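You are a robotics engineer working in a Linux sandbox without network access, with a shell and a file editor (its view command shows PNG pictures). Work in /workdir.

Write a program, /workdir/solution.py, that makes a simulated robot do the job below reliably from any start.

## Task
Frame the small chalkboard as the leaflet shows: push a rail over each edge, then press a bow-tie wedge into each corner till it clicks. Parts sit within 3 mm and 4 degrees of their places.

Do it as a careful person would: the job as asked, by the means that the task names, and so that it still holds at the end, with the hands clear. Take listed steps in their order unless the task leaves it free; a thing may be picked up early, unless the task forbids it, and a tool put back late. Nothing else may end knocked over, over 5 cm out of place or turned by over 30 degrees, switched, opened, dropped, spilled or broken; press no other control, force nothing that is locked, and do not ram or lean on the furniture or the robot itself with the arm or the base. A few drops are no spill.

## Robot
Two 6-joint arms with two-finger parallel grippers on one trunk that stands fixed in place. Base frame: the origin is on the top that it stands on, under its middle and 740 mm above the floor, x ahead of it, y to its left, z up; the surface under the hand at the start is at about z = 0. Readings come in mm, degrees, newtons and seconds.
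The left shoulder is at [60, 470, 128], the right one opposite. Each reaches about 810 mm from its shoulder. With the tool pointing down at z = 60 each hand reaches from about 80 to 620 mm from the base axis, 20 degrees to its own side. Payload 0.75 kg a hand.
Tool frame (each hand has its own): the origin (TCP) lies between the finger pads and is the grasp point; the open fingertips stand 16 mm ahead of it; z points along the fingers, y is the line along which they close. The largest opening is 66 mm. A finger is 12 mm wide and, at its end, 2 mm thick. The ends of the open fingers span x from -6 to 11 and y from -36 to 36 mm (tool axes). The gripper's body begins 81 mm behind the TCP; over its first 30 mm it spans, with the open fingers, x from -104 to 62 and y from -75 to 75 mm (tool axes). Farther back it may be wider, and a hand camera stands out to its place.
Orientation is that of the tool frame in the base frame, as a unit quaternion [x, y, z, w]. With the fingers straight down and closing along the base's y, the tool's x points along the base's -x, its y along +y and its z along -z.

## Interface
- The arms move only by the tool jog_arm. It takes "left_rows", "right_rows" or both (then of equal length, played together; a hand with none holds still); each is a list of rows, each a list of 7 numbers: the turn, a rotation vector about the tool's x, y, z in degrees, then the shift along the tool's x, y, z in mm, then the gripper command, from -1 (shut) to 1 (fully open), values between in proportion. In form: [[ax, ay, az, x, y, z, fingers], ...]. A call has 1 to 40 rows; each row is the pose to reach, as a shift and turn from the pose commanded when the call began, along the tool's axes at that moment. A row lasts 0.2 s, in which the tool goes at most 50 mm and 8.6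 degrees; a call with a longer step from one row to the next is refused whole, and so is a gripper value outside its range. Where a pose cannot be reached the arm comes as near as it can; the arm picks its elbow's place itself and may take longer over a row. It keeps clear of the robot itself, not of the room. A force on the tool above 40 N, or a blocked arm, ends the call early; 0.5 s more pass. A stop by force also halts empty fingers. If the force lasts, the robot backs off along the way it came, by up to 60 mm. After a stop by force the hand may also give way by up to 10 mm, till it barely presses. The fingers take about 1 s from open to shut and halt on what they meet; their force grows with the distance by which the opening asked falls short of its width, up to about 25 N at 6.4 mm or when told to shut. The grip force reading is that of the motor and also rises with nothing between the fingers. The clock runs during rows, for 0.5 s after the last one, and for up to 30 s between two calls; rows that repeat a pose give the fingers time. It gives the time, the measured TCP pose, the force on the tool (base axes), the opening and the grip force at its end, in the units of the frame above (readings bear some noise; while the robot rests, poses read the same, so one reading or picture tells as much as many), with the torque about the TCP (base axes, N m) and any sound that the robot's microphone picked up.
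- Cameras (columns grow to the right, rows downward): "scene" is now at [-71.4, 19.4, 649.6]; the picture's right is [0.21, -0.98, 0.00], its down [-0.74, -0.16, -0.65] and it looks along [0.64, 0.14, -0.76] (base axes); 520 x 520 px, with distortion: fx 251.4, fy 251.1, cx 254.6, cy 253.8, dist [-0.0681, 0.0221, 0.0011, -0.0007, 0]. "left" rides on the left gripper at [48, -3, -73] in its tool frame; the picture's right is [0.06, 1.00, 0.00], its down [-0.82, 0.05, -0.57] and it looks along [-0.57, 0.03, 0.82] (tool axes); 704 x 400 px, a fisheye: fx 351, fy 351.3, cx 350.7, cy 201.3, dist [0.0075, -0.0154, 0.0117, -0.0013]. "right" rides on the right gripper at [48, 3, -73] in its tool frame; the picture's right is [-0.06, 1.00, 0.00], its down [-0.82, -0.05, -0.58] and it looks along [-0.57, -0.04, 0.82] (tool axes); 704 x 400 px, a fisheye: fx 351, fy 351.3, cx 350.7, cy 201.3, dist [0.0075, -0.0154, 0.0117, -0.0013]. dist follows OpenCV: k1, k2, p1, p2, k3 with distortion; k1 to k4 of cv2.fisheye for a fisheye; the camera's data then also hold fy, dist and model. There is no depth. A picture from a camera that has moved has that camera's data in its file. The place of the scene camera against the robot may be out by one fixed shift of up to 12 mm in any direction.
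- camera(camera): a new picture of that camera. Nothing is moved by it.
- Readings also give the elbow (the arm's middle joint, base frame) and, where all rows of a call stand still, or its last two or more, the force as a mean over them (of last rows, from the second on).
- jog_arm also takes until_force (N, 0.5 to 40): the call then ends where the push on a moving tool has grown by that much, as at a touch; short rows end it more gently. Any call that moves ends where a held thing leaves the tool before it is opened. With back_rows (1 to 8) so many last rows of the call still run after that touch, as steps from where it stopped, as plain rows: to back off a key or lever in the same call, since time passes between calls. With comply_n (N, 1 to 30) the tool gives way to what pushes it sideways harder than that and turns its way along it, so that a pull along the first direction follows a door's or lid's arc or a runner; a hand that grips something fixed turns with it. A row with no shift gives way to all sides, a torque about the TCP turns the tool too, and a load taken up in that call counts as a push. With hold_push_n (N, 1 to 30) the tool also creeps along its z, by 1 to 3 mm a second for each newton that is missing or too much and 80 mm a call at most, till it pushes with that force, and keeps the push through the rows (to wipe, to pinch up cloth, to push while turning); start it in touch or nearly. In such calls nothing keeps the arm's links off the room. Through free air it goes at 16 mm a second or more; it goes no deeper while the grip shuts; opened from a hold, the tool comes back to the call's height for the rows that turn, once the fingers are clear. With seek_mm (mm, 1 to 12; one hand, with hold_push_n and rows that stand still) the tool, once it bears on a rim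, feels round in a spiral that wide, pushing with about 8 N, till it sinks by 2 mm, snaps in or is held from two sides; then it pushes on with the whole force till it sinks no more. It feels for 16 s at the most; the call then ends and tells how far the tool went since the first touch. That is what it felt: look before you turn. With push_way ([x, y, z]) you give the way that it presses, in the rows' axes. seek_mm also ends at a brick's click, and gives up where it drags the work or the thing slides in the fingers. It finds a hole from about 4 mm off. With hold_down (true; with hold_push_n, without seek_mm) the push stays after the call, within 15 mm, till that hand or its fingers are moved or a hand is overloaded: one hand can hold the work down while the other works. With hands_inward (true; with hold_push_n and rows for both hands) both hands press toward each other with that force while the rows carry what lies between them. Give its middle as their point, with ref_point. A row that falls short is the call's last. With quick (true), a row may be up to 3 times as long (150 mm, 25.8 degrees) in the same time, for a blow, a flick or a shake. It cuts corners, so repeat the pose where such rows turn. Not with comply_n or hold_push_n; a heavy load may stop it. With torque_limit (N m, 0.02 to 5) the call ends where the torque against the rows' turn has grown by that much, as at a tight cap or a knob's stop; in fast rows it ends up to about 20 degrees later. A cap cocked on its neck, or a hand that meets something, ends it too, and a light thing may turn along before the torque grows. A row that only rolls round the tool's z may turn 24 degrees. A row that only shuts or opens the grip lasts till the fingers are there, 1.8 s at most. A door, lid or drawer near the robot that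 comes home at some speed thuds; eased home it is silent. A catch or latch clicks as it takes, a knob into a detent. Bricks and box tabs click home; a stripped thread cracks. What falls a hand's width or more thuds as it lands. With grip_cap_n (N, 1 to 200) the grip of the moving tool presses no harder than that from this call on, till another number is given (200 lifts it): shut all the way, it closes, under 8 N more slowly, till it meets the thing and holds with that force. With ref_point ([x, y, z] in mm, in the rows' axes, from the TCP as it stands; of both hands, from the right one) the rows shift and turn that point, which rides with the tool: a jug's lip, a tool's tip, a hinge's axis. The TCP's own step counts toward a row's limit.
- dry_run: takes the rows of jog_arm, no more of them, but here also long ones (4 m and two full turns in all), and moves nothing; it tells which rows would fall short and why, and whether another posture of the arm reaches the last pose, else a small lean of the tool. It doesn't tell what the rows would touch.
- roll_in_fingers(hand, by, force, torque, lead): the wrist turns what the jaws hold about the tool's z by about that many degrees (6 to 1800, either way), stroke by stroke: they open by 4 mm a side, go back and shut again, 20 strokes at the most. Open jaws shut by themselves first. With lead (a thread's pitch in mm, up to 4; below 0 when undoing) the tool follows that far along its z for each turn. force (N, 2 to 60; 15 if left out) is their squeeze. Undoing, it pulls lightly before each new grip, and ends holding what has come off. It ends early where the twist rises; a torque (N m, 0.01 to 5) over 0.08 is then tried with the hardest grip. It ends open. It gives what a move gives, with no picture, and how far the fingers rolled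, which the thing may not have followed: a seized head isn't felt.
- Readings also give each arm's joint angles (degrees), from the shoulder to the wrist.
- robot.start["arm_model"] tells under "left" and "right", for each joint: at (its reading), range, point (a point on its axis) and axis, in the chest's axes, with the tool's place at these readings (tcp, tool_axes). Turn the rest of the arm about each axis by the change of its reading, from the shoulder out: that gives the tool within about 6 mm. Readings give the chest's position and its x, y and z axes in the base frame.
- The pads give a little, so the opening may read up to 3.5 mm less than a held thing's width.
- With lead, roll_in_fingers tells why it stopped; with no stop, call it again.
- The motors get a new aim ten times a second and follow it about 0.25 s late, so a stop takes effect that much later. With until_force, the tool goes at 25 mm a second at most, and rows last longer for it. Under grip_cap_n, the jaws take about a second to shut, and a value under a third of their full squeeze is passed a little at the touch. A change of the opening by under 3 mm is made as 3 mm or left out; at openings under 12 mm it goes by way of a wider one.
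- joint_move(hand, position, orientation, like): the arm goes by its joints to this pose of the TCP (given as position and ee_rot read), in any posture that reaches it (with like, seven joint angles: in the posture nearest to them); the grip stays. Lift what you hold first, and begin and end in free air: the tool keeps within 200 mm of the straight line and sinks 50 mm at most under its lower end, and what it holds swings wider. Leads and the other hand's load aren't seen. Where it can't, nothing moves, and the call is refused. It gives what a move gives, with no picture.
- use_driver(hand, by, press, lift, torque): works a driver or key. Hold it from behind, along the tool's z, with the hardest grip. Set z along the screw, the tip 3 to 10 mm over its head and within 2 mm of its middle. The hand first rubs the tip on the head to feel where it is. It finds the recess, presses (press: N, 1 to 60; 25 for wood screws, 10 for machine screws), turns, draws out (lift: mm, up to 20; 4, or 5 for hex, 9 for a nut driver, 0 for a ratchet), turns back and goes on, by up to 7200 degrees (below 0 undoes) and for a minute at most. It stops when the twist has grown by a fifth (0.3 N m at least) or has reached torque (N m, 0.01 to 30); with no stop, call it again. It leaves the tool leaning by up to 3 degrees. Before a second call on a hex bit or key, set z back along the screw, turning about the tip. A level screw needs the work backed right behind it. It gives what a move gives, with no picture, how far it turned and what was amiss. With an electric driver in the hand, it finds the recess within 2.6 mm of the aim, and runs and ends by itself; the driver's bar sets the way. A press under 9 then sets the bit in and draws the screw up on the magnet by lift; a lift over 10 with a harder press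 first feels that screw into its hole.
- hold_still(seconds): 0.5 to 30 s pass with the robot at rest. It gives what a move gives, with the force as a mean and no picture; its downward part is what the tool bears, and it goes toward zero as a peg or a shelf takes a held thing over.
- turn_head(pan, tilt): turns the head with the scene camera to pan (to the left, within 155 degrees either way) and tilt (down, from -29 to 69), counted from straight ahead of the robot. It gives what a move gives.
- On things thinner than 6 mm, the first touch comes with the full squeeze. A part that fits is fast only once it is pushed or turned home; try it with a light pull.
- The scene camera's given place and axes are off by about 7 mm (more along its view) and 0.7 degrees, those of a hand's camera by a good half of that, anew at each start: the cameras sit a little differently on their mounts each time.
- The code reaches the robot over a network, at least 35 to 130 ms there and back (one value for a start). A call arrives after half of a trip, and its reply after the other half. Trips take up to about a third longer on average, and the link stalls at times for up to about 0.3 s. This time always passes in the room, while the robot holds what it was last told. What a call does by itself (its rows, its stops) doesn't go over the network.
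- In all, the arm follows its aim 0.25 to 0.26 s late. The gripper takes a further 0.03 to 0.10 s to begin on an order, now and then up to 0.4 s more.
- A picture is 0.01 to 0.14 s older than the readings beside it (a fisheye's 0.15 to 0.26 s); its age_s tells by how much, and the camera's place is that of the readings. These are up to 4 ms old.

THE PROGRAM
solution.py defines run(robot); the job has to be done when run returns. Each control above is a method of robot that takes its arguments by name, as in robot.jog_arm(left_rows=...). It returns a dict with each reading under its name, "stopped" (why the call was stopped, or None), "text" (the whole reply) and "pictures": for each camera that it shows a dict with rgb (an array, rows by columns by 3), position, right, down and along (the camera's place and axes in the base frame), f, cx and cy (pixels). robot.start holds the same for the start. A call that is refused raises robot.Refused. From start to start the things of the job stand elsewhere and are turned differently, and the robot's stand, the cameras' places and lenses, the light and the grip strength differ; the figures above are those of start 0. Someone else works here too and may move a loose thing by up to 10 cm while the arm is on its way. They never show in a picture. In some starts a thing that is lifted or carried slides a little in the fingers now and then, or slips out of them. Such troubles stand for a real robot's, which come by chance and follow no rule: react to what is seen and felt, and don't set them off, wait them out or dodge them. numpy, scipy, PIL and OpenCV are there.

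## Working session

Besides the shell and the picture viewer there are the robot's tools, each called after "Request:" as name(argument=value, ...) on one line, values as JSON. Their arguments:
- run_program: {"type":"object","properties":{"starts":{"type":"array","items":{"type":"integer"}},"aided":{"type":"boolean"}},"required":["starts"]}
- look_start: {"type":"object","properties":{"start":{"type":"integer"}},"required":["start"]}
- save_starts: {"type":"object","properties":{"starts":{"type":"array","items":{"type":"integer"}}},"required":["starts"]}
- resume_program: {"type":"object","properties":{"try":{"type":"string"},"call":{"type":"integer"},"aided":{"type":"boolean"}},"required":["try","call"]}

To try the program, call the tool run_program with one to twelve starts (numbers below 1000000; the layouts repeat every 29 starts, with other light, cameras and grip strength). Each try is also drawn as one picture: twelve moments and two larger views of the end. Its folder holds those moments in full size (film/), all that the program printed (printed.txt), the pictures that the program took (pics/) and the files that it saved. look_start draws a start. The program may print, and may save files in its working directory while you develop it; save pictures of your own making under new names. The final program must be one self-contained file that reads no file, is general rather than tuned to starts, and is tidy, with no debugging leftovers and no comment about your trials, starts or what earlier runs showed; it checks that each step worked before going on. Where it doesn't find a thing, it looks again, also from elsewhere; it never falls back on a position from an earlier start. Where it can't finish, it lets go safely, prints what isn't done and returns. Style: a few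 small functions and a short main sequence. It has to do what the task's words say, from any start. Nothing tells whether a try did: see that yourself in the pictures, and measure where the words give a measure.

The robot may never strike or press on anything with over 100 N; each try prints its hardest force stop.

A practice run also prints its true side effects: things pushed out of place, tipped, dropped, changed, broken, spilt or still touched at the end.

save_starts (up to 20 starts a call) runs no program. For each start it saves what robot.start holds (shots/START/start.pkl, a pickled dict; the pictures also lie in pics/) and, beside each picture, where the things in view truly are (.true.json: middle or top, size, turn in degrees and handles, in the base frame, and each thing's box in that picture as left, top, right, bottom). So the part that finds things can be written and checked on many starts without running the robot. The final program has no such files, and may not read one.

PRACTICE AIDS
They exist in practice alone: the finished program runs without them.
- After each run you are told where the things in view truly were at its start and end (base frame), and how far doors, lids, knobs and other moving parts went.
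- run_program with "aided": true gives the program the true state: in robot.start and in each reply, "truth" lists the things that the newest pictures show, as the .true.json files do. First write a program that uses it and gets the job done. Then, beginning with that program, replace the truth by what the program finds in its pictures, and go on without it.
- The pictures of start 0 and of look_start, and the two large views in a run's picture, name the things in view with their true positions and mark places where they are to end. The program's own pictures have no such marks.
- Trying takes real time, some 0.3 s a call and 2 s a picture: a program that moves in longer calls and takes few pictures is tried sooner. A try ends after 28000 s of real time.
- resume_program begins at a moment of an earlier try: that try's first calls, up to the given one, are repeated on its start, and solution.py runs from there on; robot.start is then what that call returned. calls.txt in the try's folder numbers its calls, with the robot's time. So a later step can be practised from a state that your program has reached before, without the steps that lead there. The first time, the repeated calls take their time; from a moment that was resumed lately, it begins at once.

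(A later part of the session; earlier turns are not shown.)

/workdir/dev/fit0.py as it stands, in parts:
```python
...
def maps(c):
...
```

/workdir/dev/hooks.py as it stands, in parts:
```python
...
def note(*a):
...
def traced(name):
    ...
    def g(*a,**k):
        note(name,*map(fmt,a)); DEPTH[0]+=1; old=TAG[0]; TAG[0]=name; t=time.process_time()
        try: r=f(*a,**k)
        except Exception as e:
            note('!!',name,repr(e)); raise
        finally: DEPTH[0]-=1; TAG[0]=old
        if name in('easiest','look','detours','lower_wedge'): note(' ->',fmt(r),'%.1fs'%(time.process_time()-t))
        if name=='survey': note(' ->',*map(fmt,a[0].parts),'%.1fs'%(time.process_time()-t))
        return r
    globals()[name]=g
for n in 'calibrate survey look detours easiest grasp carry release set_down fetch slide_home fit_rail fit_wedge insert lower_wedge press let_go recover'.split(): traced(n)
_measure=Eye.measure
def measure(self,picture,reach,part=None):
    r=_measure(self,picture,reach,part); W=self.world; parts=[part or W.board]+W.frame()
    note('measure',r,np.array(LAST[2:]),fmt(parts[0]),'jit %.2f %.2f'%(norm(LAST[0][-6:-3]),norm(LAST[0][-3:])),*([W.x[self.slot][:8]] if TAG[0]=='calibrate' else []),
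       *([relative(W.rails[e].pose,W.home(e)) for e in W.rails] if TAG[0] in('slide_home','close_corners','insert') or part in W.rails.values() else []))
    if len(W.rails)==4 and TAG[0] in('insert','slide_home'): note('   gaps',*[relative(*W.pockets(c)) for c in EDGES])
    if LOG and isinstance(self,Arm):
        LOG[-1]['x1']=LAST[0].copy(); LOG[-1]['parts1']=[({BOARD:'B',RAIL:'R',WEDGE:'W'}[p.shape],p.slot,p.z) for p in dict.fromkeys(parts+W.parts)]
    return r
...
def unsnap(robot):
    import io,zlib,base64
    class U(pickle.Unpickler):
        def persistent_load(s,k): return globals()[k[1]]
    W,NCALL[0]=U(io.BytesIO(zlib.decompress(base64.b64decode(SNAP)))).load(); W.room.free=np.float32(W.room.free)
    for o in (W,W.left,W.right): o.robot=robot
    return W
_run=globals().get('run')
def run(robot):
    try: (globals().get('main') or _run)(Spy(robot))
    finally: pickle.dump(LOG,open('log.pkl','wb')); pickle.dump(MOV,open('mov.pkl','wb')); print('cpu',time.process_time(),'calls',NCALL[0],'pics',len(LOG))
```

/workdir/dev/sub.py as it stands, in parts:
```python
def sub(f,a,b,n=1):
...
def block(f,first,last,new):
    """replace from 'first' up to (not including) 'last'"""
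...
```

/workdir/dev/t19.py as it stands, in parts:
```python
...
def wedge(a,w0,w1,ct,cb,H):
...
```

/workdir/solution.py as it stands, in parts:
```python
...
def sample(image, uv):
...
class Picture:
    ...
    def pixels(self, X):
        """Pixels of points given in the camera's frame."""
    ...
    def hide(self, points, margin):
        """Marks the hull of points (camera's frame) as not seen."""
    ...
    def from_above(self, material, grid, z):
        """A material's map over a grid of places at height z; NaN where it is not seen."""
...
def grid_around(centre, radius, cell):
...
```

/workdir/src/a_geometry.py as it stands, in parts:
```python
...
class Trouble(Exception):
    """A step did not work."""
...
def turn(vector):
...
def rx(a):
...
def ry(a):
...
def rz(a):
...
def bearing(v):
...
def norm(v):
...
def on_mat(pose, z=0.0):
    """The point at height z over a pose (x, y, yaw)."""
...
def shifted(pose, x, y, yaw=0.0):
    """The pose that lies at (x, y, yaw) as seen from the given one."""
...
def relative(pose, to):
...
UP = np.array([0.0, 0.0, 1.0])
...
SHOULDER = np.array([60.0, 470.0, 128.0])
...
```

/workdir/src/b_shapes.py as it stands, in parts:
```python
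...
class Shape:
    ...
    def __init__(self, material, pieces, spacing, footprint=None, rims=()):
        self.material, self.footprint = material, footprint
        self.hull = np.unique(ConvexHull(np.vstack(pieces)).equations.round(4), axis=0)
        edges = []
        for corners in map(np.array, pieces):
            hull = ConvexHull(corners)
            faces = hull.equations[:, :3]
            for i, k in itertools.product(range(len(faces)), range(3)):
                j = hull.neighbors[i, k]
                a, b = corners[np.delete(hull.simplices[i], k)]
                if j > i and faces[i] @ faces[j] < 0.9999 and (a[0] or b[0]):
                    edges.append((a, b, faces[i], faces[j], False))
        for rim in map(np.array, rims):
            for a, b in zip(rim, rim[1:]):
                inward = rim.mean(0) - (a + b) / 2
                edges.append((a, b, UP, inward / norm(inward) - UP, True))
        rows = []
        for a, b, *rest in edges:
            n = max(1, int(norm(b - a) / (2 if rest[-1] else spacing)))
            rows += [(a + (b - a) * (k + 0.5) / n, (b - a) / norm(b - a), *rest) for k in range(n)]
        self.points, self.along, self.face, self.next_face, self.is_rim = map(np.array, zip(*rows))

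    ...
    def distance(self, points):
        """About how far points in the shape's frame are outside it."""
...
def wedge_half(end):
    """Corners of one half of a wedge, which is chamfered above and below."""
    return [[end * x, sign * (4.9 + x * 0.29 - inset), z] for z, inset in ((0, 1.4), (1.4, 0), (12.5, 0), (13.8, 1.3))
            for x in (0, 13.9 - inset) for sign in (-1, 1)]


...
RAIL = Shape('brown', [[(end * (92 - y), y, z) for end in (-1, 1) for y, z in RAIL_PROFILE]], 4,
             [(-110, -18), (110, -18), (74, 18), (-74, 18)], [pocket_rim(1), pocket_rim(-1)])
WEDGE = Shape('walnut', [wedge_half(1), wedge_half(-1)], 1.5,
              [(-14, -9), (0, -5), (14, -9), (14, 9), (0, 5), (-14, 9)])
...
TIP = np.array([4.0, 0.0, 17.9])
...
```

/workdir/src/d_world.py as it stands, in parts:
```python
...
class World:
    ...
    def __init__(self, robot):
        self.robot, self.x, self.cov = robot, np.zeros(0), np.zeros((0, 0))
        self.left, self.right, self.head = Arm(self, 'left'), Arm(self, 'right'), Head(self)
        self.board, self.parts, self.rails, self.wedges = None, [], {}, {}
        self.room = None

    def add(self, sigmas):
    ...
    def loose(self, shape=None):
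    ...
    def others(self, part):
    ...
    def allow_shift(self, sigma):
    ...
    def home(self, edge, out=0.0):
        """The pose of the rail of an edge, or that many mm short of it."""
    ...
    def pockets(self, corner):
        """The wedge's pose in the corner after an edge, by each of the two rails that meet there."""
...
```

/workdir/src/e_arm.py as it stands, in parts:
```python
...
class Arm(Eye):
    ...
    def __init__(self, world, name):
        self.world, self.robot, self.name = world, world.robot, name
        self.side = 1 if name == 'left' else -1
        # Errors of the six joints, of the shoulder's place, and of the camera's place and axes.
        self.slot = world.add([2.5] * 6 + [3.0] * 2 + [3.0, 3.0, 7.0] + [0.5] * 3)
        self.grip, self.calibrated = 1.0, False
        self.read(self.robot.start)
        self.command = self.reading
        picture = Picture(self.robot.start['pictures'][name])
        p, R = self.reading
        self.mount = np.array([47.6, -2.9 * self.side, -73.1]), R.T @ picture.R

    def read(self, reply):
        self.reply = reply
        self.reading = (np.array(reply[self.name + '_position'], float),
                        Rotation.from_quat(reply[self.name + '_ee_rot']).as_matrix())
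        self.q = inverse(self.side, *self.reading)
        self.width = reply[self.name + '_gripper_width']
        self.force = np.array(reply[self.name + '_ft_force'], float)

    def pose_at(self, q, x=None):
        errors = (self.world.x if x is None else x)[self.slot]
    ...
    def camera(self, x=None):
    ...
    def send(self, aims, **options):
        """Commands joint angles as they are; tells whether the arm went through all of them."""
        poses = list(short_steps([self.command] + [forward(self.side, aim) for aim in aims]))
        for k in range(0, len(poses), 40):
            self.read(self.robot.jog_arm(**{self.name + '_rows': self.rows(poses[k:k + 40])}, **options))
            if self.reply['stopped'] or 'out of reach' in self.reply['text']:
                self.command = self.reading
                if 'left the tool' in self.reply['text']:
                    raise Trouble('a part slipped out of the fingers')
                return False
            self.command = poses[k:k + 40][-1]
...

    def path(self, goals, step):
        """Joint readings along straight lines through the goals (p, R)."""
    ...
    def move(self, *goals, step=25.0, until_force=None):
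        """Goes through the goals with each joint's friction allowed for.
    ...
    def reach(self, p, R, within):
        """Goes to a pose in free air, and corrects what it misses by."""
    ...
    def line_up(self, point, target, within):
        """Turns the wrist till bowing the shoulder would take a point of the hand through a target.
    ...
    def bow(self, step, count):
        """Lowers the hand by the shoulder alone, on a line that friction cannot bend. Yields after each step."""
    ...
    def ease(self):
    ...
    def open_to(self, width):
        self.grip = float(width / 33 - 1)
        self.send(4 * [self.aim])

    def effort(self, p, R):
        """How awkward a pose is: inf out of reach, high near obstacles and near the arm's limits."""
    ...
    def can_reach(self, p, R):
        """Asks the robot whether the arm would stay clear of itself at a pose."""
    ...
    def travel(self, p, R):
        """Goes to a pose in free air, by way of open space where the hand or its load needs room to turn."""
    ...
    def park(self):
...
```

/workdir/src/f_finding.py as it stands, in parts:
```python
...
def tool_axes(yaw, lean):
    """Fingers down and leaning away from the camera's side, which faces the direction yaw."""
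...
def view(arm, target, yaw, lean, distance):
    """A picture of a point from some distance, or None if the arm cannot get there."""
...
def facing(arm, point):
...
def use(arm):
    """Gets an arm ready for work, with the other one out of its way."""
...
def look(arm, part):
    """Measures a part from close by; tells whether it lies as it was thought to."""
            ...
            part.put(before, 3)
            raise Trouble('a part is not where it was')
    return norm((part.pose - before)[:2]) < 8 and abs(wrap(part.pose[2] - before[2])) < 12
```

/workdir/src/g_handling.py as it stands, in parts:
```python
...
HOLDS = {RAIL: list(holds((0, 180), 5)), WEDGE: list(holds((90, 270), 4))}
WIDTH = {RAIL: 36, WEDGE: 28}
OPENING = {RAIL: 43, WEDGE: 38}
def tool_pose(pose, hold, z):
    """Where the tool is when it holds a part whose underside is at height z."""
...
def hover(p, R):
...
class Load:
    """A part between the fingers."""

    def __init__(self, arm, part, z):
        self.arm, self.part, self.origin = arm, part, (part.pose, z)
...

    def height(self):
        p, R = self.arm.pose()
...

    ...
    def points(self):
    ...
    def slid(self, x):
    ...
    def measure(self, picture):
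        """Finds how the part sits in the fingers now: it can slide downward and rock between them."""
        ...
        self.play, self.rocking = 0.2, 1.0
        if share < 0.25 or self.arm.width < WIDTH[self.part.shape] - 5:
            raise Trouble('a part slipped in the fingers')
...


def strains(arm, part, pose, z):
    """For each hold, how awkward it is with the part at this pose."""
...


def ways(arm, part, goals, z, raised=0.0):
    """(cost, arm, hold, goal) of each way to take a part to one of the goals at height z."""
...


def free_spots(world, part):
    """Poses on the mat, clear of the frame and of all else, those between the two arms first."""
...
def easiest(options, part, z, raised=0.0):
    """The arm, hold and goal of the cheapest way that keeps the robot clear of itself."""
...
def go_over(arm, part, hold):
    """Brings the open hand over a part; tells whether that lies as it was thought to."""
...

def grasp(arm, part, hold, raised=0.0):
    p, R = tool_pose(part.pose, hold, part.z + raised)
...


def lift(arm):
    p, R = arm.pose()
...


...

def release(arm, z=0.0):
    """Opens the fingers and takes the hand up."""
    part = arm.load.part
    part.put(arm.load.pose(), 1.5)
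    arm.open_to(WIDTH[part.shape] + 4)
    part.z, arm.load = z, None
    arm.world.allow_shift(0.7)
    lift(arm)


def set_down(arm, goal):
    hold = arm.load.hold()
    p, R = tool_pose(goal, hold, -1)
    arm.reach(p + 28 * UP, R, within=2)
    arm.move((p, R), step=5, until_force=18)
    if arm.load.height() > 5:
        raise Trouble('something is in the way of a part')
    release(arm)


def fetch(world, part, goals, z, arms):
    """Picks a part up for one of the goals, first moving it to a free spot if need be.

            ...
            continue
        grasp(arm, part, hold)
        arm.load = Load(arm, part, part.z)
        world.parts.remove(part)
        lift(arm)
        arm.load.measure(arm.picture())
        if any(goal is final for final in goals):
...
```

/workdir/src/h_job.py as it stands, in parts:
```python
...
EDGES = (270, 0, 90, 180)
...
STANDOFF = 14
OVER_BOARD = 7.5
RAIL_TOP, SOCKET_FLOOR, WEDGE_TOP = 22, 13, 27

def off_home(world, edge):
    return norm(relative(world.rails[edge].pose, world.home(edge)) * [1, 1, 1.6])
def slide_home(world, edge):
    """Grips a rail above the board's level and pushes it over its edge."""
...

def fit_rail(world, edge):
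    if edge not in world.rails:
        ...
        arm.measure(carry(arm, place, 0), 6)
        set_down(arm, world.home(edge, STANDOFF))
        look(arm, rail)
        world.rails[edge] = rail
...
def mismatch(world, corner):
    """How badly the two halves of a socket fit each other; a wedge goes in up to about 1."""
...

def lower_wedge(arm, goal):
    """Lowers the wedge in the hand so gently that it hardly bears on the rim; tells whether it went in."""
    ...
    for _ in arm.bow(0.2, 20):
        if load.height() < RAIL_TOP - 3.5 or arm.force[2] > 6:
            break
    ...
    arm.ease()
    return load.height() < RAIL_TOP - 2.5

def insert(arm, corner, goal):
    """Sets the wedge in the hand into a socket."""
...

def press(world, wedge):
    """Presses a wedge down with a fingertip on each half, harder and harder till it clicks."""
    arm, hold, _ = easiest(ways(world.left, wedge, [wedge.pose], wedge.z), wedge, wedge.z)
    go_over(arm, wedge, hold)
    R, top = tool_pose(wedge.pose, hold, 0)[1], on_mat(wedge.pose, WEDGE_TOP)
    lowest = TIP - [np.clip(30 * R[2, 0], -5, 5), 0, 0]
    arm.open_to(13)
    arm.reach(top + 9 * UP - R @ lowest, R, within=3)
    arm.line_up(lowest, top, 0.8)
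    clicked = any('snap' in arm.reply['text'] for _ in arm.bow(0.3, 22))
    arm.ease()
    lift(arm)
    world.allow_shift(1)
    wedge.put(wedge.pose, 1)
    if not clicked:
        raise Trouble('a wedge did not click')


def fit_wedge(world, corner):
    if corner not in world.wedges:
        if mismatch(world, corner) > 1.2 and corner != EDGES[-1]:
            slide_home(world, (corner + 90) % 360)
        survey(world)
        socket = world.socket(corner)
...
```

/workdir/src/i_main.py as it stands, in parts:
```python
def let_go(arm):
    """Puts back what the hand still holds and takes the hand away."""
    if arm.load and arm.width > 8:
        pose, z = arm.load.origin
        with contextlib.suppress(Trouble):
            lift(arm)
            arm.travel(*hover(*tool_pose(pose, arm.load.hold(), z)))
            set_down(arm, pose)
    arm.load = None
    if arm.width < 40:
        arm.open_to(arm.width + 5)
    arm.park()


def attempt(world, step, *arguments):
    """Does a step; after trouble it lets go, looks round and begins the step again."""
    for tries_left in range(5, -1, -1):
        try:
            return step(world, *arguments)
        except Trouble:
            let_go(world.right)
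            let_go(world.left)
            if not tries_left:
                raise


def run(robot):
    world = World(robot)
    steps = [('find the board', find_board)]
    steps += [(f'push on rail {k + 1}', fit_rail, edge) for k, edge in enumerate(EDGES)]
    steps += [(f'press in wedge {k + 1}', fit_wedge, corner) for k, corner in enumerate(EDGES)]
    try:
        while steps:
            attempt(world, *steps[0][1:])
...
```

View /workdir/dev/m1.png

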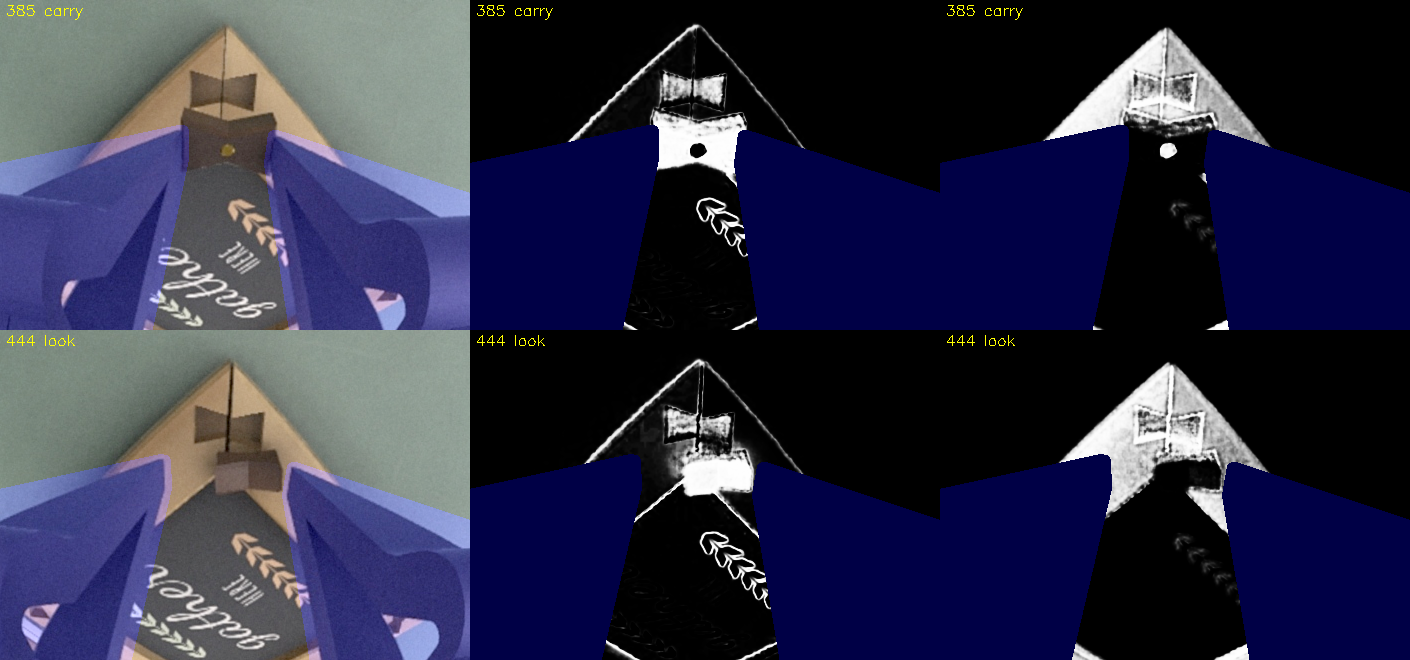

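```bash
cd /workdir && python - <<'E'
import sys; sys.path.insert(0,'dev')
from sub import *
# shapes
sub('src/b_shapes.py',"""        self.material, self.footprint = material, footprint
""","""        self.material, self.footprint, self.pieces = material, footprint, np.array(pieces)
""")
sub('src/b_shapes.py',"""    return [[end * x, sign * (4.9 + x * 0.29 - inset), z] for z, inset in ((0, 1.4), (1.4, 0), (12.5, 0), (13.8, 1.3))
            for x in (0, 13.9 - inset) for sign in (-1, 1)]""","""    return [[end * x, sign * (4.97 + x * 0.29 - inset), z] for z, inset in ((0, 1.4), (1.4, 0), (12.7, 0), (14, 1.3))
            for x in (0, 14.05 - inset) for sign in (-1, 1)]""")
# world
sub('src/d_world.py',"        self.room = None\n","        self.room, self.stray, self.clicks = None, None, 0\n")
sub('src/e_arm.py',"        self.force = np.array(reply[self.name + '_ft_force'], float)\n","        self.force = np.array(reply[self.name + '_ft_force'], float)\n        self.world.clicks += 'snap' in reply.get('text', '')\n")
sub('src/f_finding.py',"""            raise Trouble('a part is not where it was')
""","""            raise Trouble('a part is not where it was')
    if part is world.stray:
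        world.stray = None
""")
# handling
block('src/g_handling.py',"    def __init__(self, arm, part, z):","    def height(self):","""    def __init__(self, arm, part, axes, origin):
        self.arm, self.part, self.taken_at = arm, part, arm.pose()
        self.play, self.rocking = 0.8, 1.0
        p, R = arm.pose()
        self.R, self.t = R.T @ axes, R.T @ (origin - p)

""")
block('src/g_handling.py',"        if share < 0.25 or self.arm.width","def strains(","""        if share < 0.25:
            raise Trouble('a part slipped in the fingers')
        self.R, self.t = self.slid(x)
        if (self.points() - TIP)[:, 2].min() > -5:
            raise Trouble('a part has slid to the fingertips')


""")
block('src/g_handling.py',"def strains(","def ways(","""def crowding(world, part, p, R, opening):
    \"\"\"How near the opened fingers come to other parts than the one they are to take.\"\"\"
    fingers = p + np.array([(x, sign * (opening / 2 + y), z) for x in (-4, 12) for sign in (-1, 1)
                            for y, z in ((2, 17), (5, 10), (10, 0))]) @ R.T
    return sum(4 * max(0, 3 - other.distance(fingers).min()) for other in part)


def strains(arm, part, pose, z):
    \"\"\"For each hold, how awkward it is with the part at this pose.\"\"\"
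    near = [other for other in arm.world.loose() if other is not part and other.distance(on_mat(pose)) < 50]
    return np.array([strain(arm, *tool_pose(pose, hold, z), OPENING[part.shape], near)
                     for hold, _ in HOLDS[part.shape]])


""")
block('src/g_handling.py',"def crowding(","def strains(","""def strain(arm, p, R, opening, near):
    \"\"\"How awkward it is to bring the opened fingers down to a pose between the parts near it.\"\"\"
    cost = arm.effort(p, R)
    if cost == np.inf:
        return cost
    fingers = p + np.array([(x, sign * (opening / 2 + y), z) for x in (-4, 12) for sign in (-1, 1)
                            for y, z in ((2, 17), (5, 10), (10, 0))]) @ R.T
    return max(cost, arm.effort(*hover(p, R))) + sum(4 * max(0, 3 - other.distance(fingers).min()) for other in near)


""")
block('src/g_handling.py',"def grasp(","def lift(","""def grasp(arm, p, R, width):
    arm.reach(p + 20 * UP, R, within=1.8)
    arm.move((p, R), step=5, until_force=18)
    if norm(arm.pose()[0] - p) > 4:
        raise Trouble('the fingers met something beside a part')
    arm.open_to(0)
    if abs(arm.width - width + 1) > 3:
        raise Trouble('the fingers missed a part')


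def take(arm, part, axes, origin):
    \"\"\"Lifts the part that the fingers have closed on. It counts as astray till it is seen to lie well again.\"\"\"
    arm.load, arm.world.stray = Load(arm, part, axes, origin), part
    arm.world.parts = arm.world.others(part)
    lift(arm)


""")
block('src/g_handling.py',"def release(","def fetch(","""def release(arm, z=0.0):
    \"\"\"Opens the fingers and takes the hand up.\"\"\"
    part = arm.load.part
    part.put(arm.load.pose(), 1.5)
    arm.open_to(arm.width + 6)
    part.z, arm.load = z, None
    arm.world.allow_shift(0.7)
    lift(arm)


def set_down(arm, p, R):
    arm.reach(p + 27 * UP, R, within=2)
    arm.move((p - UP, R), step=5, until_force=18)
    if arm.pose()[0][2] > p[2] + 5:
        raise Trouble('something is in the way of a part')
    release(arm)


""")
sub('src/g_handling.py',"""        grasp(arm, part, hold)
        arm.load = Load(arm, part, part.z)
        world.parts.remove(part)
        lift(arm)
""","""        grasp(arm, *tool_pose(part.pose, hold, 0), WIDTH[part.shape])
        take(arm, part, rz(part.pose[2]), on_mat(part.pose))
""")
sub('src/g_handling.py',"        set_down(arm, goal)\n","        set_down(arm, *tool_pose(goal, arm.load.hold(), 0))\n")
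E
cat > src/gg_fallen.py <<'E'
# ---------------------------------------------------------------- parts that have fallen

def middle(shape):
    return UP * shape.pieces[..., 2].max() / 2


def cover(shape, R, t, grid, views):
    """How much of its own colour, less all else, a shape with its middle at t covers in some views of the mat."""
    corners, cell, total = (shape.pieces - middle(shape)) @ R.T + t, grid[0, 1, 0] - grid[0, 0, 0], 0
    for eye, colour in views:
        shadows = (eye + (corners - eye) * eye[2] / (eye[2] - corners[..., 2:]))[..., :2]
        mask = np.zeros(colour.shape, np.uint8)
        for shadow in np.int32((shadows - grid[0, 0]) * 16 / cell):
            cv2.fillConvexPoly(mask, cv2.convexHull(shadow), 1, shift=4)
        total += cv2.mean(colour, mask)[0] * cv2.countNonZero(mask) * cell**2
    return total / len(views)


def match_freely(shape, pictures, centre):
    """The axes and middle of a shape that may lie any way up near centre, or None."""
    size, rng = norm(shape.pieces).max(), np.random.default_rng(0)
    grid = grid_around(centre, 110, 2)
    blobs = {z: np.mean([cv2.blur(np.nan_to_num(picture.from_above(shape.material, grid, z)), (7, 7))
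                         for picture in pictures], 0) for z in (8, 16, 24, 32)}
    z = max(blobs, key=lambda z: blobs[z].max())
    t = on_mat(grid.reshape(-1, 2)[blobs[z].argmax()], z)
    grid = grid_around(t, 2 * size + 25, 0.4 + size / 100)
    views = [(picture.p, np.nan_to_num(picture.from_above(shape.material, grid, 0) - 0.5)) for picture in pictures]
    rests = [np.eye(3), rx(90), ry(90)] if shape is WEDGE else [np.eye(3)]
    guesses = [(0, rz(yaw) @ rest, t) for rest in rests for yaw in range(0, 180 if shape is WEDGE else 360, 30)]
    for keep, steps, spread in (6, 120, 1), (3, 300, 0.5), (1, 600, 0.2):
        for k, (best, R, t) in enumerate(guesses):
            for _ in range(steps):
                step = spread * rng.standard_cauchy(6).clip(-6, 6) * (rng.random(6) < 0.4)
                guess = R @ turn(step[:3] * [6, 100 / size, 100 / size]), t + R @ (step[3:] * [size / 10, 1.5, 1.5])
                score = cover(shape, *guess, grid, views)
                if score > best and guess[1][2] < 45:
                    best, (R, t) = score, guess
            guesses[k] = best, R, t
        guesses = sorted(guesses, key=lambda guess: -guess[0])[:keep]
    score, R, t = guesses[0]
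    return (R, t) if score > 0.2 * cv2.contourArea(np.float32(shape.footprint)) else None


def stud_seen(pictures, t, normal):
    """Above zero if the wedge's face with this normal is seen to bear the brass stud, below zero if not."""
    votes = 0
    for picture in pictures:
        if normal @ (picture.p - t) > 0.3 * norm(picture.p - t):
            spot = t + 7 * normal + (np.dstack([grid_around((0, 0), 3, 0.5), np.zeros((13, 13))])) @ picture.R.T
            wood = np.nan_to_num(sample(picture.maps['wood'], picture.pixels((spot - picture.p) @ picture.R)))
            votes += 1 if wood.mean() > 0.05 else -1
    return votes


def locate(arm, part):
    """Looks from three sides for a part that has fallen near its last place; gives its axes and origin, or None."""
    world, target, pictures = arm.world, on_mat(part.pose, 15), []
    arm.open_to(66)
    for side in (0, 100, -100, 50, -50, 150, -150):
        picture = view(arm, target, facing(arm, target) + side, 8, 210 if part.shape is WEDGE else 280)
        if picture:
            arm.measure(picture, 16)
            picture.p, picture.R = arm.camera()
            for other in world.parts:
                if other.shape is part.shape:
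                    picture.hide((other.points() - picture.p) @ picture.R, 2)
            pictures.append(picture)
        if len(pictures) == 3:
            break
    found = len(pictures) > 1 and match_freely(part.shape, pictures, target)
    if found:
        R, t = found
        if part.shape is WEDGE and stud_seen(pictures, t, -R[:, 2]) > stud_seen(pictures, t, R[:, 2]):
            R = R @ rx(180)
        return R, t - R @ middle(part.shape)


def grips(shape, R, origin):
    """Tool poses and widths for taking a part by its middle, however it lies."""
    widths = {1: 36, 2: 22} if shape is RAIL else {0: 28, 1: 13}
    for (axis, width), sign, lean in itertools.product(widths.items(), (1, -1), (0, 16, -16, 32, -32)):
        across = sign * R[:, axis]
        if abs(across[2]) < 0.65:
            M = rz(bearing(across) - 90) @ rx(np.degrees(np.arcsin(across[2]))) @ tool_axes(0, lean)
            yield origin + R @ middle(shape) - M @ (TIP - 2.5 * UP), M, width


def lay_flat(arm, part, axes, origin):
    """Takes a part that lies askew to a free spot, and rights it as far as the wrist can."""
    world, options = arm.world, []
    spots = list(itertools.islice(free_spots(world, part), 48))
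    tilts = [about(angle) for about in (rx, ry) for angle in range(-180, 180, 5)]
    for p, R, width in grips(part.shape, axes, origin):
        taking = strain(arm, p, R, width + 9, world.parts)
        tilt = max((tilt for tilt in tilts if (tilt @ axes.T @ R)[2, 2] < -0.82), key=lambda tilt: tilt[2, 2])
        lowest = (part.shape.points @ tilt.T)[:, 2].min()
        hold = tilt @ axes.T @ (p - origin) - lowest * UP, tilt @ axes.T @ R
        left_over = np.degrees(np.arccos(tilt[2, 2]))
        for spot in spots if taking < np.inf else []:
            put = tool_pose(spot, hold, 0)
            radial = abs(np.sin(np.radians(bearing(put[1][:, 1]) - facing(arm, spot))))
            cost = taking + arm.effort(*put) + 0.5 * left_over + 0.1 * (width < 20) * 30 + 5 * radial * (left_over > 45)
            options.append((cost, p, R, width, put))
    for cost, p, R, width, put in sorted(options, key=lambda option: option[0])[:40]:
        if cost < 150 and arm.can_reach(p, R) and arm.can_reach(*put):
            arm.travel(*hover(p, R))
            arm.open_to(width + 11)
            grasp(arm, p, R, width)
            take(arm, part, axes, origin)
            arm.travel(*hover(*put))
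            return set_down(arm, *put)
    raise Trouble('a fallen part is out of reach')


def recover(world):
    """Finds the part that is astray and lays it flat on the mat, unless it sits in a socket."""
    part = world.stray
    world.wedges = {corner: wedge for corner, wedge in world.wedges.items() if wedge is not part}
    for _ in range(6):
        world.parts = world.others(part)
        world.allow_shift(2)
        arm = use(world.left if norm(part.pose[:2] - SHOULDER[:2]) < 640 else world.right)
        found = locate(arm, part)
        if not found:
            world.stray = None
            return
        axes, origin = found
        pose, upright = np.append(origin[:2], bearing(axes[:, 0])), axes[2, 2] > 0.975
        sockets = [c for c in world.rails if len(world.rails) == 4 and norm((pose - world.socket(c))[:2]) < 3.5]
        if upright and (origin[2] < 3.5 or sockets and origin[2] < RAIL_TOP - 2):
            part.put(pose, 3)
            part.z, world.stray = SOCKET_FLOOR * bool(sockets), None
            world.wedges.update({corner: part for corner in sockets})
            return
        lay_flat(arm, part, axes, origin)
    raise Trouble('a fallen part could not be laid flat')


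E
python - <<'E'
import sys; sys.path.insert(0,'/workdir/dev')
from sub import *
block('src/h_job.py',"def off_home(","def fit_rail(","""def slide_home(world, edge, shift=None):
    \"\"\"Grips a rail above the board's level and pushes it over its edge, or on by a shift (x, y).\"\"\"
    rail = world.rails[edge]
    arm, hold, _ = easiest(ways(world.left, rail, [world.home(edge)], 0, OVER_BOARD), rail, 0, OVER_BOARD)
    rail.put(rail.pose, 1.5)
    go_over(arm, rail, hold)
    goal = np.zeros(3) if shift is None else relative(rail.pose + [*shift, 0], world.home(edge)) * [1, 1, 0]
    grasp(arm, *tool_pose(rail.pose, hold, OVER_BOARD), WIDTH[RAIL])
    load, twist = Load(arm, rail, rz(rail.pose[2]), on_mat(rail.pose)), 0
    for _ in range(5):
        rail.put(load.pose(), 0.7)
        arm.measure(arm.picture(), 6, rail)
        load = Load(arm, rail, rz(rail.pose[2]), on_mat(rail.pose, load.height()))
        off = relative(rail.pose, world.home(edge)) - goal
        if norm(off * [1, 1, 1.6]) < 0.6:
            break
        if off[1] < -4:
            arm.move(tool_pose(world.home(edge, 2), load.hold(), -0.5), step=2, until_force=20)
        else:
            aim = shifted(world.home(edge), *goal[:2], twist)
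            arm.move(tool_pose(aim, load.hold(), 0.3), step=1, until_force=20)
            twist = np.clip(twist - relative(load.pose(), world.home(edge))[2], -2, 2)
    rail.put(load.pose(), 0.7)
    world.allow_shift(0.5)
    arm.open_to(OPENING[RAIL])
    lift(arm)
    look(arm, rail)
    if off_home(world, edge) > 2.5:
        raise Trouble('a rail did not go over its edge')


def off_home(world, edge):
    return norm(relative(world.rails[edge].pose, world.home(edge)) * [1, 1, 1.6])


""")
sub('src/h_job.py',"        set_down(arm, world.home(edge, STANDOFF))\n","        set_down(arm, *tool_pose(world.home(edge, STANDOFF), arm.load.hold(), 0))\n")
sub('src/h_job.py',"def lower_wedge(","""def close_corner(world, corner):
    \"\"\"Looks at a socket from close by, and shifts the rail that is still free till the halves meet.\"\"\"
    arm, edge = use(world.left), (corner + 90) % 360
    for _ in range(3):
        socket = world.socket(corner)
        views = [(arm.effort(*tool_pose(socket, hold, RAIL_TOP)) + dislike, hold) for hold, dislike in HOLDS[WEDGE]]
        arm.travel(*hover(*tool_pose(socket, min(views, key=lambda option: option[0])[1], RAIL_TOP)))
        arm.open_to(OPENING[WEDGE])
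        world.allow_shift(1.5)
        arm.measure(arm.picture(), 10)
        if mismatch(world, corner) < 0.85 or edge == EDGES[0]:
            return
        if corner == EDGES[0] and off_home(world, corner) > 2:
            slide_home(world, corner)
        else:
            one, other = world.pockets(corner)
            slide_home(world, edge, (one - other)[:2])


def lower_wedge(""")
sub('src/h_job.py',"load.height() < RAIL_TOP - 3.5 or","load.height() < RAIL_TOP - 3 or")
sub('src/h_job.py',"return load.height() < RAIL_TOP - 2.5","return load.height() < RAIL_TOP - 1.8")
block('src/h_job.py',"def press(","def fit_wedge(","""def press(world, wedge):
    \"\"\"Presses a wedge down with a fingertip on each half, harder and harder till it clicks.\"\"\"
    arm, hold, _ = easiest(ways(world.left, wedge, [wedge.pose], wedge.z), wedge, wedge.z)
    go_over(arm, wedge, hold)
    R, top = tool_pose(wedge.pose, hold, 0)[1], on_mat(wedge.pose, WEDGE_TOP)
    lowest = TIP - [np.clip(30 * R[2, 0], -5, 5), 0, 0]
    arm.open_to(13)
    arm.reach(top + 9 * UP - R @ lowest, R, within=3)
    arm.line_up(lowest, top, 0.8)
    for _ in arm.bow(0.3, 30):
        if world.clicks >= len(world.wedges):
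            break
    arm.ease()
    lift(arm)
    world.allow_shift(1)
    wedge.put(wedge.pose, 1)
    if world.clicks < len(world.wedges):
        world.stray = wedge
        raise Trouble('a wedge did not click')


""")
sub('src/h_job.py',"""        if mismatch(world, corner) > 1.2 and corner != EDGES[-1]:
            slide_home(world, (corner + 90) % 360)
""","""        close_corner(world, corner)
""")
block('src/i_main.py',"def let_go(","def run(","""def let_go(arm):
    \"\"\"Puts back what the hand still holds and takes the hand away.\"\"\"
    if arm.load:
        with contextlib.suppress(Trouble):
            if arm.holding:
                lift(arm)
                p, R = arm.load.taken_at
                p = p + (arm.load.origin - R @ arm.load.t - p) * UP
                arm.travel(*hover(p, R))
                set_down(arm, p, R)
    if arm.load:
        arm.load.part.put(arm.load.pose(), 5)
        arm.load = None
    if arm.width < 40:
        arm.open_to(arm.width + 5)
    arm.park()


def attempt(world, step, *arguments):
    \"\"\"Does a step; after trouble it lets go, finds what went astray and begins the step again.\"\"\"
    for tries_left in range(7, -1, -1):
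        try:
            if world.stray:
                recover(world)
            return step(world, *arguments)
        except Trouble:
            let_go(world.right)
            let_go(world.left)
            if not tries_left:
                raise


""")
sub('src/g_handling.py',"self.arm, self.part, self.taken_at = arm, part, arm.pose()","self.arm, self.part, self.taken_at, self.origin = arm, part, arm.pose(), origin")
sub('src/i_main.py',"            if arm.holding:\n","            if arm.holding:\n")
sub('src/e_arm.py',"""                if 'left the tool' in self.reply['text']:
""","""                if 'left the tool' in self.reply['text']:
                    self.holding = False
""")
sub('src/e_arm.py',"self.grip, self.calibrated = 1.0, False","self.grip, self.holding, self.calibrated = 1.0, False, False")
sub('src/e_arm.py',"""        self.send(4 * [self.aim])
""","""        self.send(4 * [self.aim])
        self.holding = self.width > width + 5
""")
sub('dev/hooks.py',"lower_wedge press let_go recover'","lower_wedge press let_go recover locate lay_flat close_corner'")
sub('dev/hooks.py',"if name in('easiest','look','detours','lower_wedge'):","if name=='locate': note(' ->',r and (r[0].round(2).tolist(),r[1]),'%.1fs'%(time.process_time()-t))\n        if name in('easiest','look','detours','lower_wedge'):")
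sub('dev/hooks.py',"if len(W.rails)==4 and TAG[0] in('insert','slide_home'):","if len(W.rails)==4 and TAG[0] in('insert','close_corner'):")
sub('dev/hooks.py',"    for o in (W,W.left,W.right): o.robot=robot\n","    for o in (W,W.left,W.right): o.robot=robot\n    for k,v in dict(stray=None,clicks=0).items(): W.__dict__.setdefault(k,v)\n    for A in (W.left,W.right): A.__dict__.setdefault('holding',False)\n")
E
cat dev/e11.py; ./build.sh dev/hooks.py dev/snap.py dev/e11.py
```

```text
def main(robot):
    world=unsnap(robot)
    for corner in EDGES:
        attempt(world,fit_wedge,corner); truth(robot)
    world.left.park()
1362 solution.py
```

Request:
resume_program(try="014_start0", call=324, aided=true)

```text
start 0: the program ran to its end; ended at 1204 s after 437 calls; force stops 0; side effects: none; picture: runs/033_start0/film.png
truly, at the start (base frame, mm): grooved frame rail middle [298.0, 423.0, 11.0], turned 96.0 degrees; grooved frame rail middle [296.0, -28.0, 11.0], turned 172.0 degrees; grooved frame rail middle [292.0, -134.0, 11.0], turned 3.0 degrees; grooved frame rail middle [245.0, 272.0, 11.0], turned -3.0 degrees; bow-tie wedge middle [491.0, 461.0, 7.0], turned 8.0 degrees; bow-tie wedge middle [444.0, 324.0, 7.0], turned 124.0 degrees; bow-tie wedge middle [229.0, -227.0, 7.0], turned -60.0 degrees; bow-tie wedge middle [399.0, -242.0, 7.0], turned -50.0 degrees; small lettered chalkboard middle [360.0, 125.0, 8.0], turned -90.0 degrees; frame leaflet middle [605.0, 202.0, 133.0], turned -93.0 degrees; pumpkin rib middle [300.0, -349.0, 67.0], turned 90.0 degrees; pumpkin rib middle [365.0, -349.0, 67.0], turned 90.0 degrees; pumpkin rib middle [430.0, -349.0, 67.0], turned 90.0 degrees; lantern roof middle [285.0, 672.0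, 34.0], turned -88.0 degrees
truly, at the end (base frame, mm): grooved frame rail middle [360.0, 217.0, 11.0], turned 180.0 degrees; grooved frame rail middle [360.0, 33.0, 11.0], turned 0.0 degrees; grooved frame rail middle [268.0, 125.0, 11.0], turned -90.0 degrees; grooved frame rail middle [452.0, 125.0, 11.0], turned 90.0 degrees; bow-tie wedge middle [451.0, 34.0, 20.0], turned 0.0 degrees; bow-tie wedge middle [270.0, 35.0, 20.0], turned -90.0 degrees; bow-tie wedge middle [450.0, 215.0, 20.0], turned -90.0 degrees; bow-tie wedge middle [270.0, 215.0, 20.0], turned 180.0 degrees; pumpkin rib middle [300.0, -349.0, 67.0], turned 90.0 degrees; pumpkin rib middle [365.0, -349.0, 67.0], turned 90.0 degrees; pumpkin rib middle [430.0, -349.0, 67.0], turned 90.0 degrees; slotted oak stand middle [365.0, -535.0, 64.0], turned -90.0 degrees; lantern roof middle [285.0, 672.0, 34.0], turned -88.0 degrees; carrying ring middle [150.0, 730.0, 24.0], turned -60.0 degrees; grooved corner post middle [310.0, 800.0, 70.0], turned 0.0 degrees; grooved corner post middle [380.0, 800.0, 70.0], turned 90.0 degrees
cpu 9.306761789 calls 761 pics 39
```

```bash
cd /workdir; ls runs | tail -3; grep -v "\. move\|easiest\|-> True\|-> (\|measure True\|lined up" runs/033_start0/trace.txt | cut -c1-230 | head -120
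```

```text
031_start0
032_start0
033_start0
324  fit_wedge  270
324    close_corner  270
327         gaps [-0.77 -0.64  0.64] [-0.26 -0.76 -0.63] [-0.63  1.06  0.19] [-1.    0.38 -0.2 ]
327    survey 
330     -> B[363.76 127.4    0.54] R[271.18 127.26 -89.37] R[365.17  35.19  -0.  ] R[455.83 127.91  90.62] R[ 363.14  220.4  -179.57] W[ 234. -232.  168.] W[ 405. -247.    0.] W[498. 464.  60.] W[447. 323. 168.] 0.6s
330    fetch  W[447. 323. 168.] ([274.67  37.24 -44.69] [274.67  37.24 135.31]) 16 (left)
334      look left W[447. 323. 168.]
335      grasp left [446.7  322.81  21.9 ] [[ 0.17  0.99  0.  ]
 [ 0.99 -0.17  0.  ]
 [ 0.    0.   -1.  ]] 28
340      load [0.98 0.97] [ 0.25 -0.13  0.72  0.02 -0.53 -0.22] w 27.0
340    insert left 270 [274.67  37.24 -44.69]
340      carry left [274.67  37.24 -44.69] 22
343        load [0.85 0.82] [-0.03  0.02 -0.03  0.05 -0.37 -0.14] w 27.0
343         gaps [-0.71 -0.61  0.38] [-0.71 -1.13 -0.7 ] [-0.35  0.83  0.24] [-0.37 -0.45  0.09]
343      lower_wedge left [274.73  37.1  -44.86]
360        . bow [-0.5  0.1 25.9] F2 [-0.9  0.5 21.7] F-0 [-0.7  0.4 21.4] F1 [-0.2 -0.4 21.1] F3 [-0.2 -0.3 20.6] F3 [-0.2 -0.4 20.6] F6 [-0.2 -0.8 20.5] F8 n 11
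361       -> False 0.1s
362      carry left [274.73  37.1  -44.86] 22
364        load [1. 1.] [-0.05 -0.01 -0.02 -0.05 -2.62  0.03] w 27.0
364         gaps [-0.2  -0.14  0.42] [-1.09 -0.9  -0.87] [-0.23  0.77  0.36] [ 0.13 -0.82  0.09]
364      lower_wedge left [274.87  37.13 -44.94]
385        . bow [-0.3  0.  23.2] F1 [-0.3 -0.  22.9] F0 [ 0.  -0.7 21.8] F1 [-0.1 -0.5 20. ] F2 [-0.1 -0.6 19.5] F3 [ 0.  -0.8 19. ] F3 [-0.  -1.1 18.3] F4 n 14
386      release left 13
388    press  W[274.54  36.88 -44.76]
392      look left W[274.54  36.88 -44.76]
407        #  ['heard: snap']
407      . bow [ 0.9  0.2 28.3] F1 [ 0.7  0.3 27.7] F2 [ 0.7  0.1 26.4] F5 [ 0.8 -0.2 26.3] F8 [ 0.9 -0.4 26.3] F12 [ 1.  -0.6 26.3] F13 [ 1.1 -0.7 25.5] F14 n 11
410  truth [('rail', 359, 219, 11, 180, 0), ('rail', 359, 34, 11, 0, 0), ('rail', 267, 127, 11, -90, 0), ('rail', 451, 126, 11, 90, 0), ('edge', 491, 461, 7, 8, 0), ('edge', 269, 37, 20, -90, 0), ('edge', 229, -227, 7, -60, 0), ('
410  fit_wedge  0
410    close_corner  0
413         gaps [ 1.19 -1.59  0.71] [ 0.38 -0.12 -0.98] [-0.16  1.11  0.32] [-0.28 -0.59 -0.05]
413    survey 
416     -> B[363.58 127.08   0.55] R[272.03 127.18 -89.63] R[364.88  36.62  -0.34] R[455.55 127.92  90.63] R[ 363.22  220.3  -179.68] W[274.76  37.26 -44.95] W[ 234. -232.  168.] W[ 405. -247.    0.] W[498. 464.  60.] 0.4s
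416    fetch  W[498. 464.  60.] ([454.72  37.99  45.14] [454.72  37.99 225.14]) 16 (left)
420      look left W[498. 464.  60.]
421      grasp left [494.23 462.73  23.19] [[-0.79  0.6   0.14]
 [ 0.59  0.8  -0.1 ]
 [-0.17  0.   -0.98]] 28
426      load [1. 1.] [ 0.14  0.5   0.87  0.05 -0.12 -0.  ] w 27.0
426    insert left 0 [454.72  37.99  45.14]
426      carry left [454.72  37.99  45.14] 22
428        load [0.88 0.85] [-0.   -0.03  0.12  0.06 -0.06 -0.1 ] w 27.0
428         gaps [ 1.45 -1.71  0.87] [ 0.18 -0.11 -1.28] [-3.14  5.06 -0.67] [-1.31 -1.34  1.09]
428      lower_wedge left [455.    37.93  45.14]
440        . bow [ 1.  -0.5 25. ] F1 [ 1.5 -0.4 24.5] F2 [ 1.1 -1.  21.8] F1 [ 1.2 -0.9 21.8] F2 [ 1.  -0.8 21.8] F6 [ 1.1 -0.9 21.9] F4 [ 1.3 -1.  21.7] F12 n 8
441       -> False 0.0s
442      carry left [455.    37.93  45.14] 22
444        load [0.93 0.91] [-0.02  0.06 -0.04  0.01 -1.34  0.07] w 27.0
444         gaps [ 0.72 -1.23  0.65] [ 0.23 -0.4  -1.23] [-2.71  5.49 -0.5 ] [-1.3  -1.34  1.08]
444      lower_wedge left [455.05  37.84  45.33]
464        . bow [ 0.6 -0.3 27. ] F-0 [ 0.7 -0.4 23.6] F-2 [ 1.1 -1.  23.3] F2 [ 0.8 -0.9 22.1] F1 [ 0.8 -0.9 21.8] F5 [ 0.8 -0.9 21.8] F2 [ 0.8 -1.1 21.7] F11 n 10
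465       -> False 0.1s
466      carry left [455.05  37.84  45.33] 22
468        load [0.95 0.94] [-0.03 -0.01 -0.02  0.02 -1.35 -0.13] w 27.0
468         gaps [ 1.28 -1.86  0.94] [ 0.15 -0.52 -1.45] [-2.83  5.26 -0.57] [-1.3  -1.34  1.08]
468      lower_wedge left [455.09  37.84  45.15]
489        . bow [ 1.2 -0.9 28.7] F3 [ 0.1 -0.4 26.1] F2 [ 0.1  0.1 25.7] F-1 [-0.1  0.4 25.3] F2 [-0.6 -0.2 21.4] F-1 [-0.1 -0.1 19.6] F-0 [ 0.2 -0.3 18.5] F1 n 9
490      release left 13
492    press  W[454.75  38.38  45.04]
496      look left W[454.75  38.38  45.04]
515        #  ['heard: snap']
515      . bow [ 0.5 -0.1 25.9] F12 [ 0.5 -0.1 25.7] F13 [ 0.6 -0.2 25.7] F14 [ 0.7 -0.4 25.7] F15 [ 0.8 -0.6 25.6] F19 [ 1.2 -1.1 25.6] F17 [ 1.3 -1.4 24.9] F25 n 15
518  truth [('rail', 359, 219, 11, 180, 0), ('rail', 361, 33, 11, -1, 0), ('rail', 268, 126, 11, -90, 0), ('rail', 452, 124, 11, 90, 0), ('edge', 451, 34, 20, 0, 0), ('edge', 270, 36, 20, -90, 0), ('edge', 229, -227, 7, -60, 0), (
518  fit_wedge  90
518    close_corner  90
521         gaps [0.87 0.7  0.52] [-0.56  1.31 -0.73] [-1.91  1.23  0.34] [ 0.24 -1.08 -0.12]
521      slide_home  180 [ 0.5  -2.22]
525        look left R[ 363.41  220.75 -179.47]
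526        grasp left [360.06 220.07  30.4 ] [[ 1.    0.01  0.  ]
 [ 0.01 -1.    0.  ]
 [ 0.    0.   -1.  ]] 36
536        look left R[ 364.75  217.82 -179.5 ]
540         gaps [0.51 0.78 0.44] [-1.    1.19 -0.48] [0.32 0.31 0.36] [-0.2   1.15 -0.33]
540    survey 
543     -> B[363.9  127.01   0.54] R[273.02 126.11 -89.24] R[365.3   34.45   0.32] R[457.59 126.85  90.79] R[ 364.77  218.14 -179.57] W[275.05  37.42 -44.95] W[454.94  37.86  45.44] W[ 234. -232.  168.] W[ 405. -247.    0.] 0.4s
543    fetch  W[ 234. -232.  168.] ([454.56 216.81 135.61] [454.56 216.81 315.61]) 16 (left)
543      detours  W[ 234. -232.  168.] ([454.56 216.81 135.61] [454.56 216.81 315.61]) 16
543       -> <14> 0.0s
549      look right W[ 234. -232.  168.]
550      grasp right [ 238.06 -226.41   21.9 ] [[-0.25 -0.97  0.  ]
 [-0.97  0.25  0.  ]
 [ 0.    0.   -1.  ]] 28
555      load [0.98 0.93] [ 0.56 -0.67  1.39 -0.07 -0.65  0.12] w 27.0
555      carry right [198 -12 120] 0
557        load [0.98 0.93] [-0.02 -0.01  0.11 -0.02 -0.63  0.09] w 27.0
557      set_down right [201.58  -9.77  23.44] [[-0.87 -0.5  -0.01]
 [-0.5   0.87 -0.01]
 [ 0.02 -0.   -1.  ]]
559        release right
561      look right W[199.08 -11.64 119.83]
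567      look left W[198.78 -11.47 120.08]
568      grasp left [195.76 -12.77  21.9 ] [[ 0.87  0.5   0.  ]
 [ 0.5  -0.87  0.  ]
 [ 0.    0.   -1.  ]] 28
574      load [0.91 0.71] [ 0.35  0.38  0.43  0.01 -0.49 -0.24] w 27.0
574    insert left 90 [454.56 216.81 135.61]
574      carry left [454.56 216.81 135.61] 22
576        load [0.73 0.7 ] [ 0.05  0.09  1.94 -0.08 -0.28  0.18] w 27.0
576         gaps [-1.49  1.12 -0.38] [-1.08  0.17 -0.08] [0.4  0.28 0.11] [0.7  0.97 0.35]
576      lower_wedge left [454.71 216.52 135.67]
598        . bow [-0.1 -0.2 27.2] F1 [ 0.2 -0.2 24. ] F0 [ 0.3 -0.3 23.8] F3 [ 0.1 -0.3 22.2] F-0 [ 0.  -0.1 21.6] F2 [ 0.3 -0.4 20.6] F2 [ 0.4 -0.6 17.2] F1 n 12
599      release left 13
601    press  W[454.24 216.31 135.49]
605      look left W[454.24 216.31 135.49]
621        #  ['heard: snap']
621      . bow [-0.6 -0.5 28.8] F0 [-0.1 -0.7 27.7] F1 [-0.1 -0.5 25.9] F1 [ 0.  -0.6 25.8] F4 [ 0.3 -0.8 25.6] F9 [ 0.4 -0.8 25.4] F9 [ 0.5 -1.2 24.6] F10 n 12
624  truth [('rail', 360, 217, 11, -180, 0), ('rail', 361, 33, 11, 0, 0), ('rail', 268, 125, 11, -90, 0), ('rail', 452, 125, 11, 90, 0), ('edge', 451, 34, 20, 0, 0), ('edge', 270, 35, 20, -90, 0), ('edge', 450, 215, 20, -90, 0), (
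624  fit_wedge  180
624    close_corner  180
627         gaps [0.03 0.45 0.53] [-1.54  0.96 -0.65] [ 0.01 -0.31  0.31] [ 0.24  1.41 -0.19]
627    survey 
630     -> B[364.14 126.91   0.55] R[272.84 125.5  -89.15] R[365.85  33.74   0.32] R[458.07 126.69  90.97] R[ 364.32  217.39 -179.34] W[275.36  37.23 -44.94] W[455.38  37.8   45.45] W[454.52 216.39 135.43] W[ 405. -247.    0.] 0.5
630    fetch  W[ 405. -247.    0.] ([ 273.93  214.94 -134.25] [273.93 214.94  45.75]) 16 (left)
630      detours  W[ 405. -247.    0.] ([ 273.93  214.94 -134.25] [273.93 214.94  45.75]) 16
630       -> <14> 0.0s
640      look right W[ 405. -247.    0.]
641      grasp right [ 407.99 -240.79   23.9 ] [[ 0.08  1.   -0.03]
 [ 0.94 -0.08 -0.34]
 [-0.34  0.   -0.94]] 28
```

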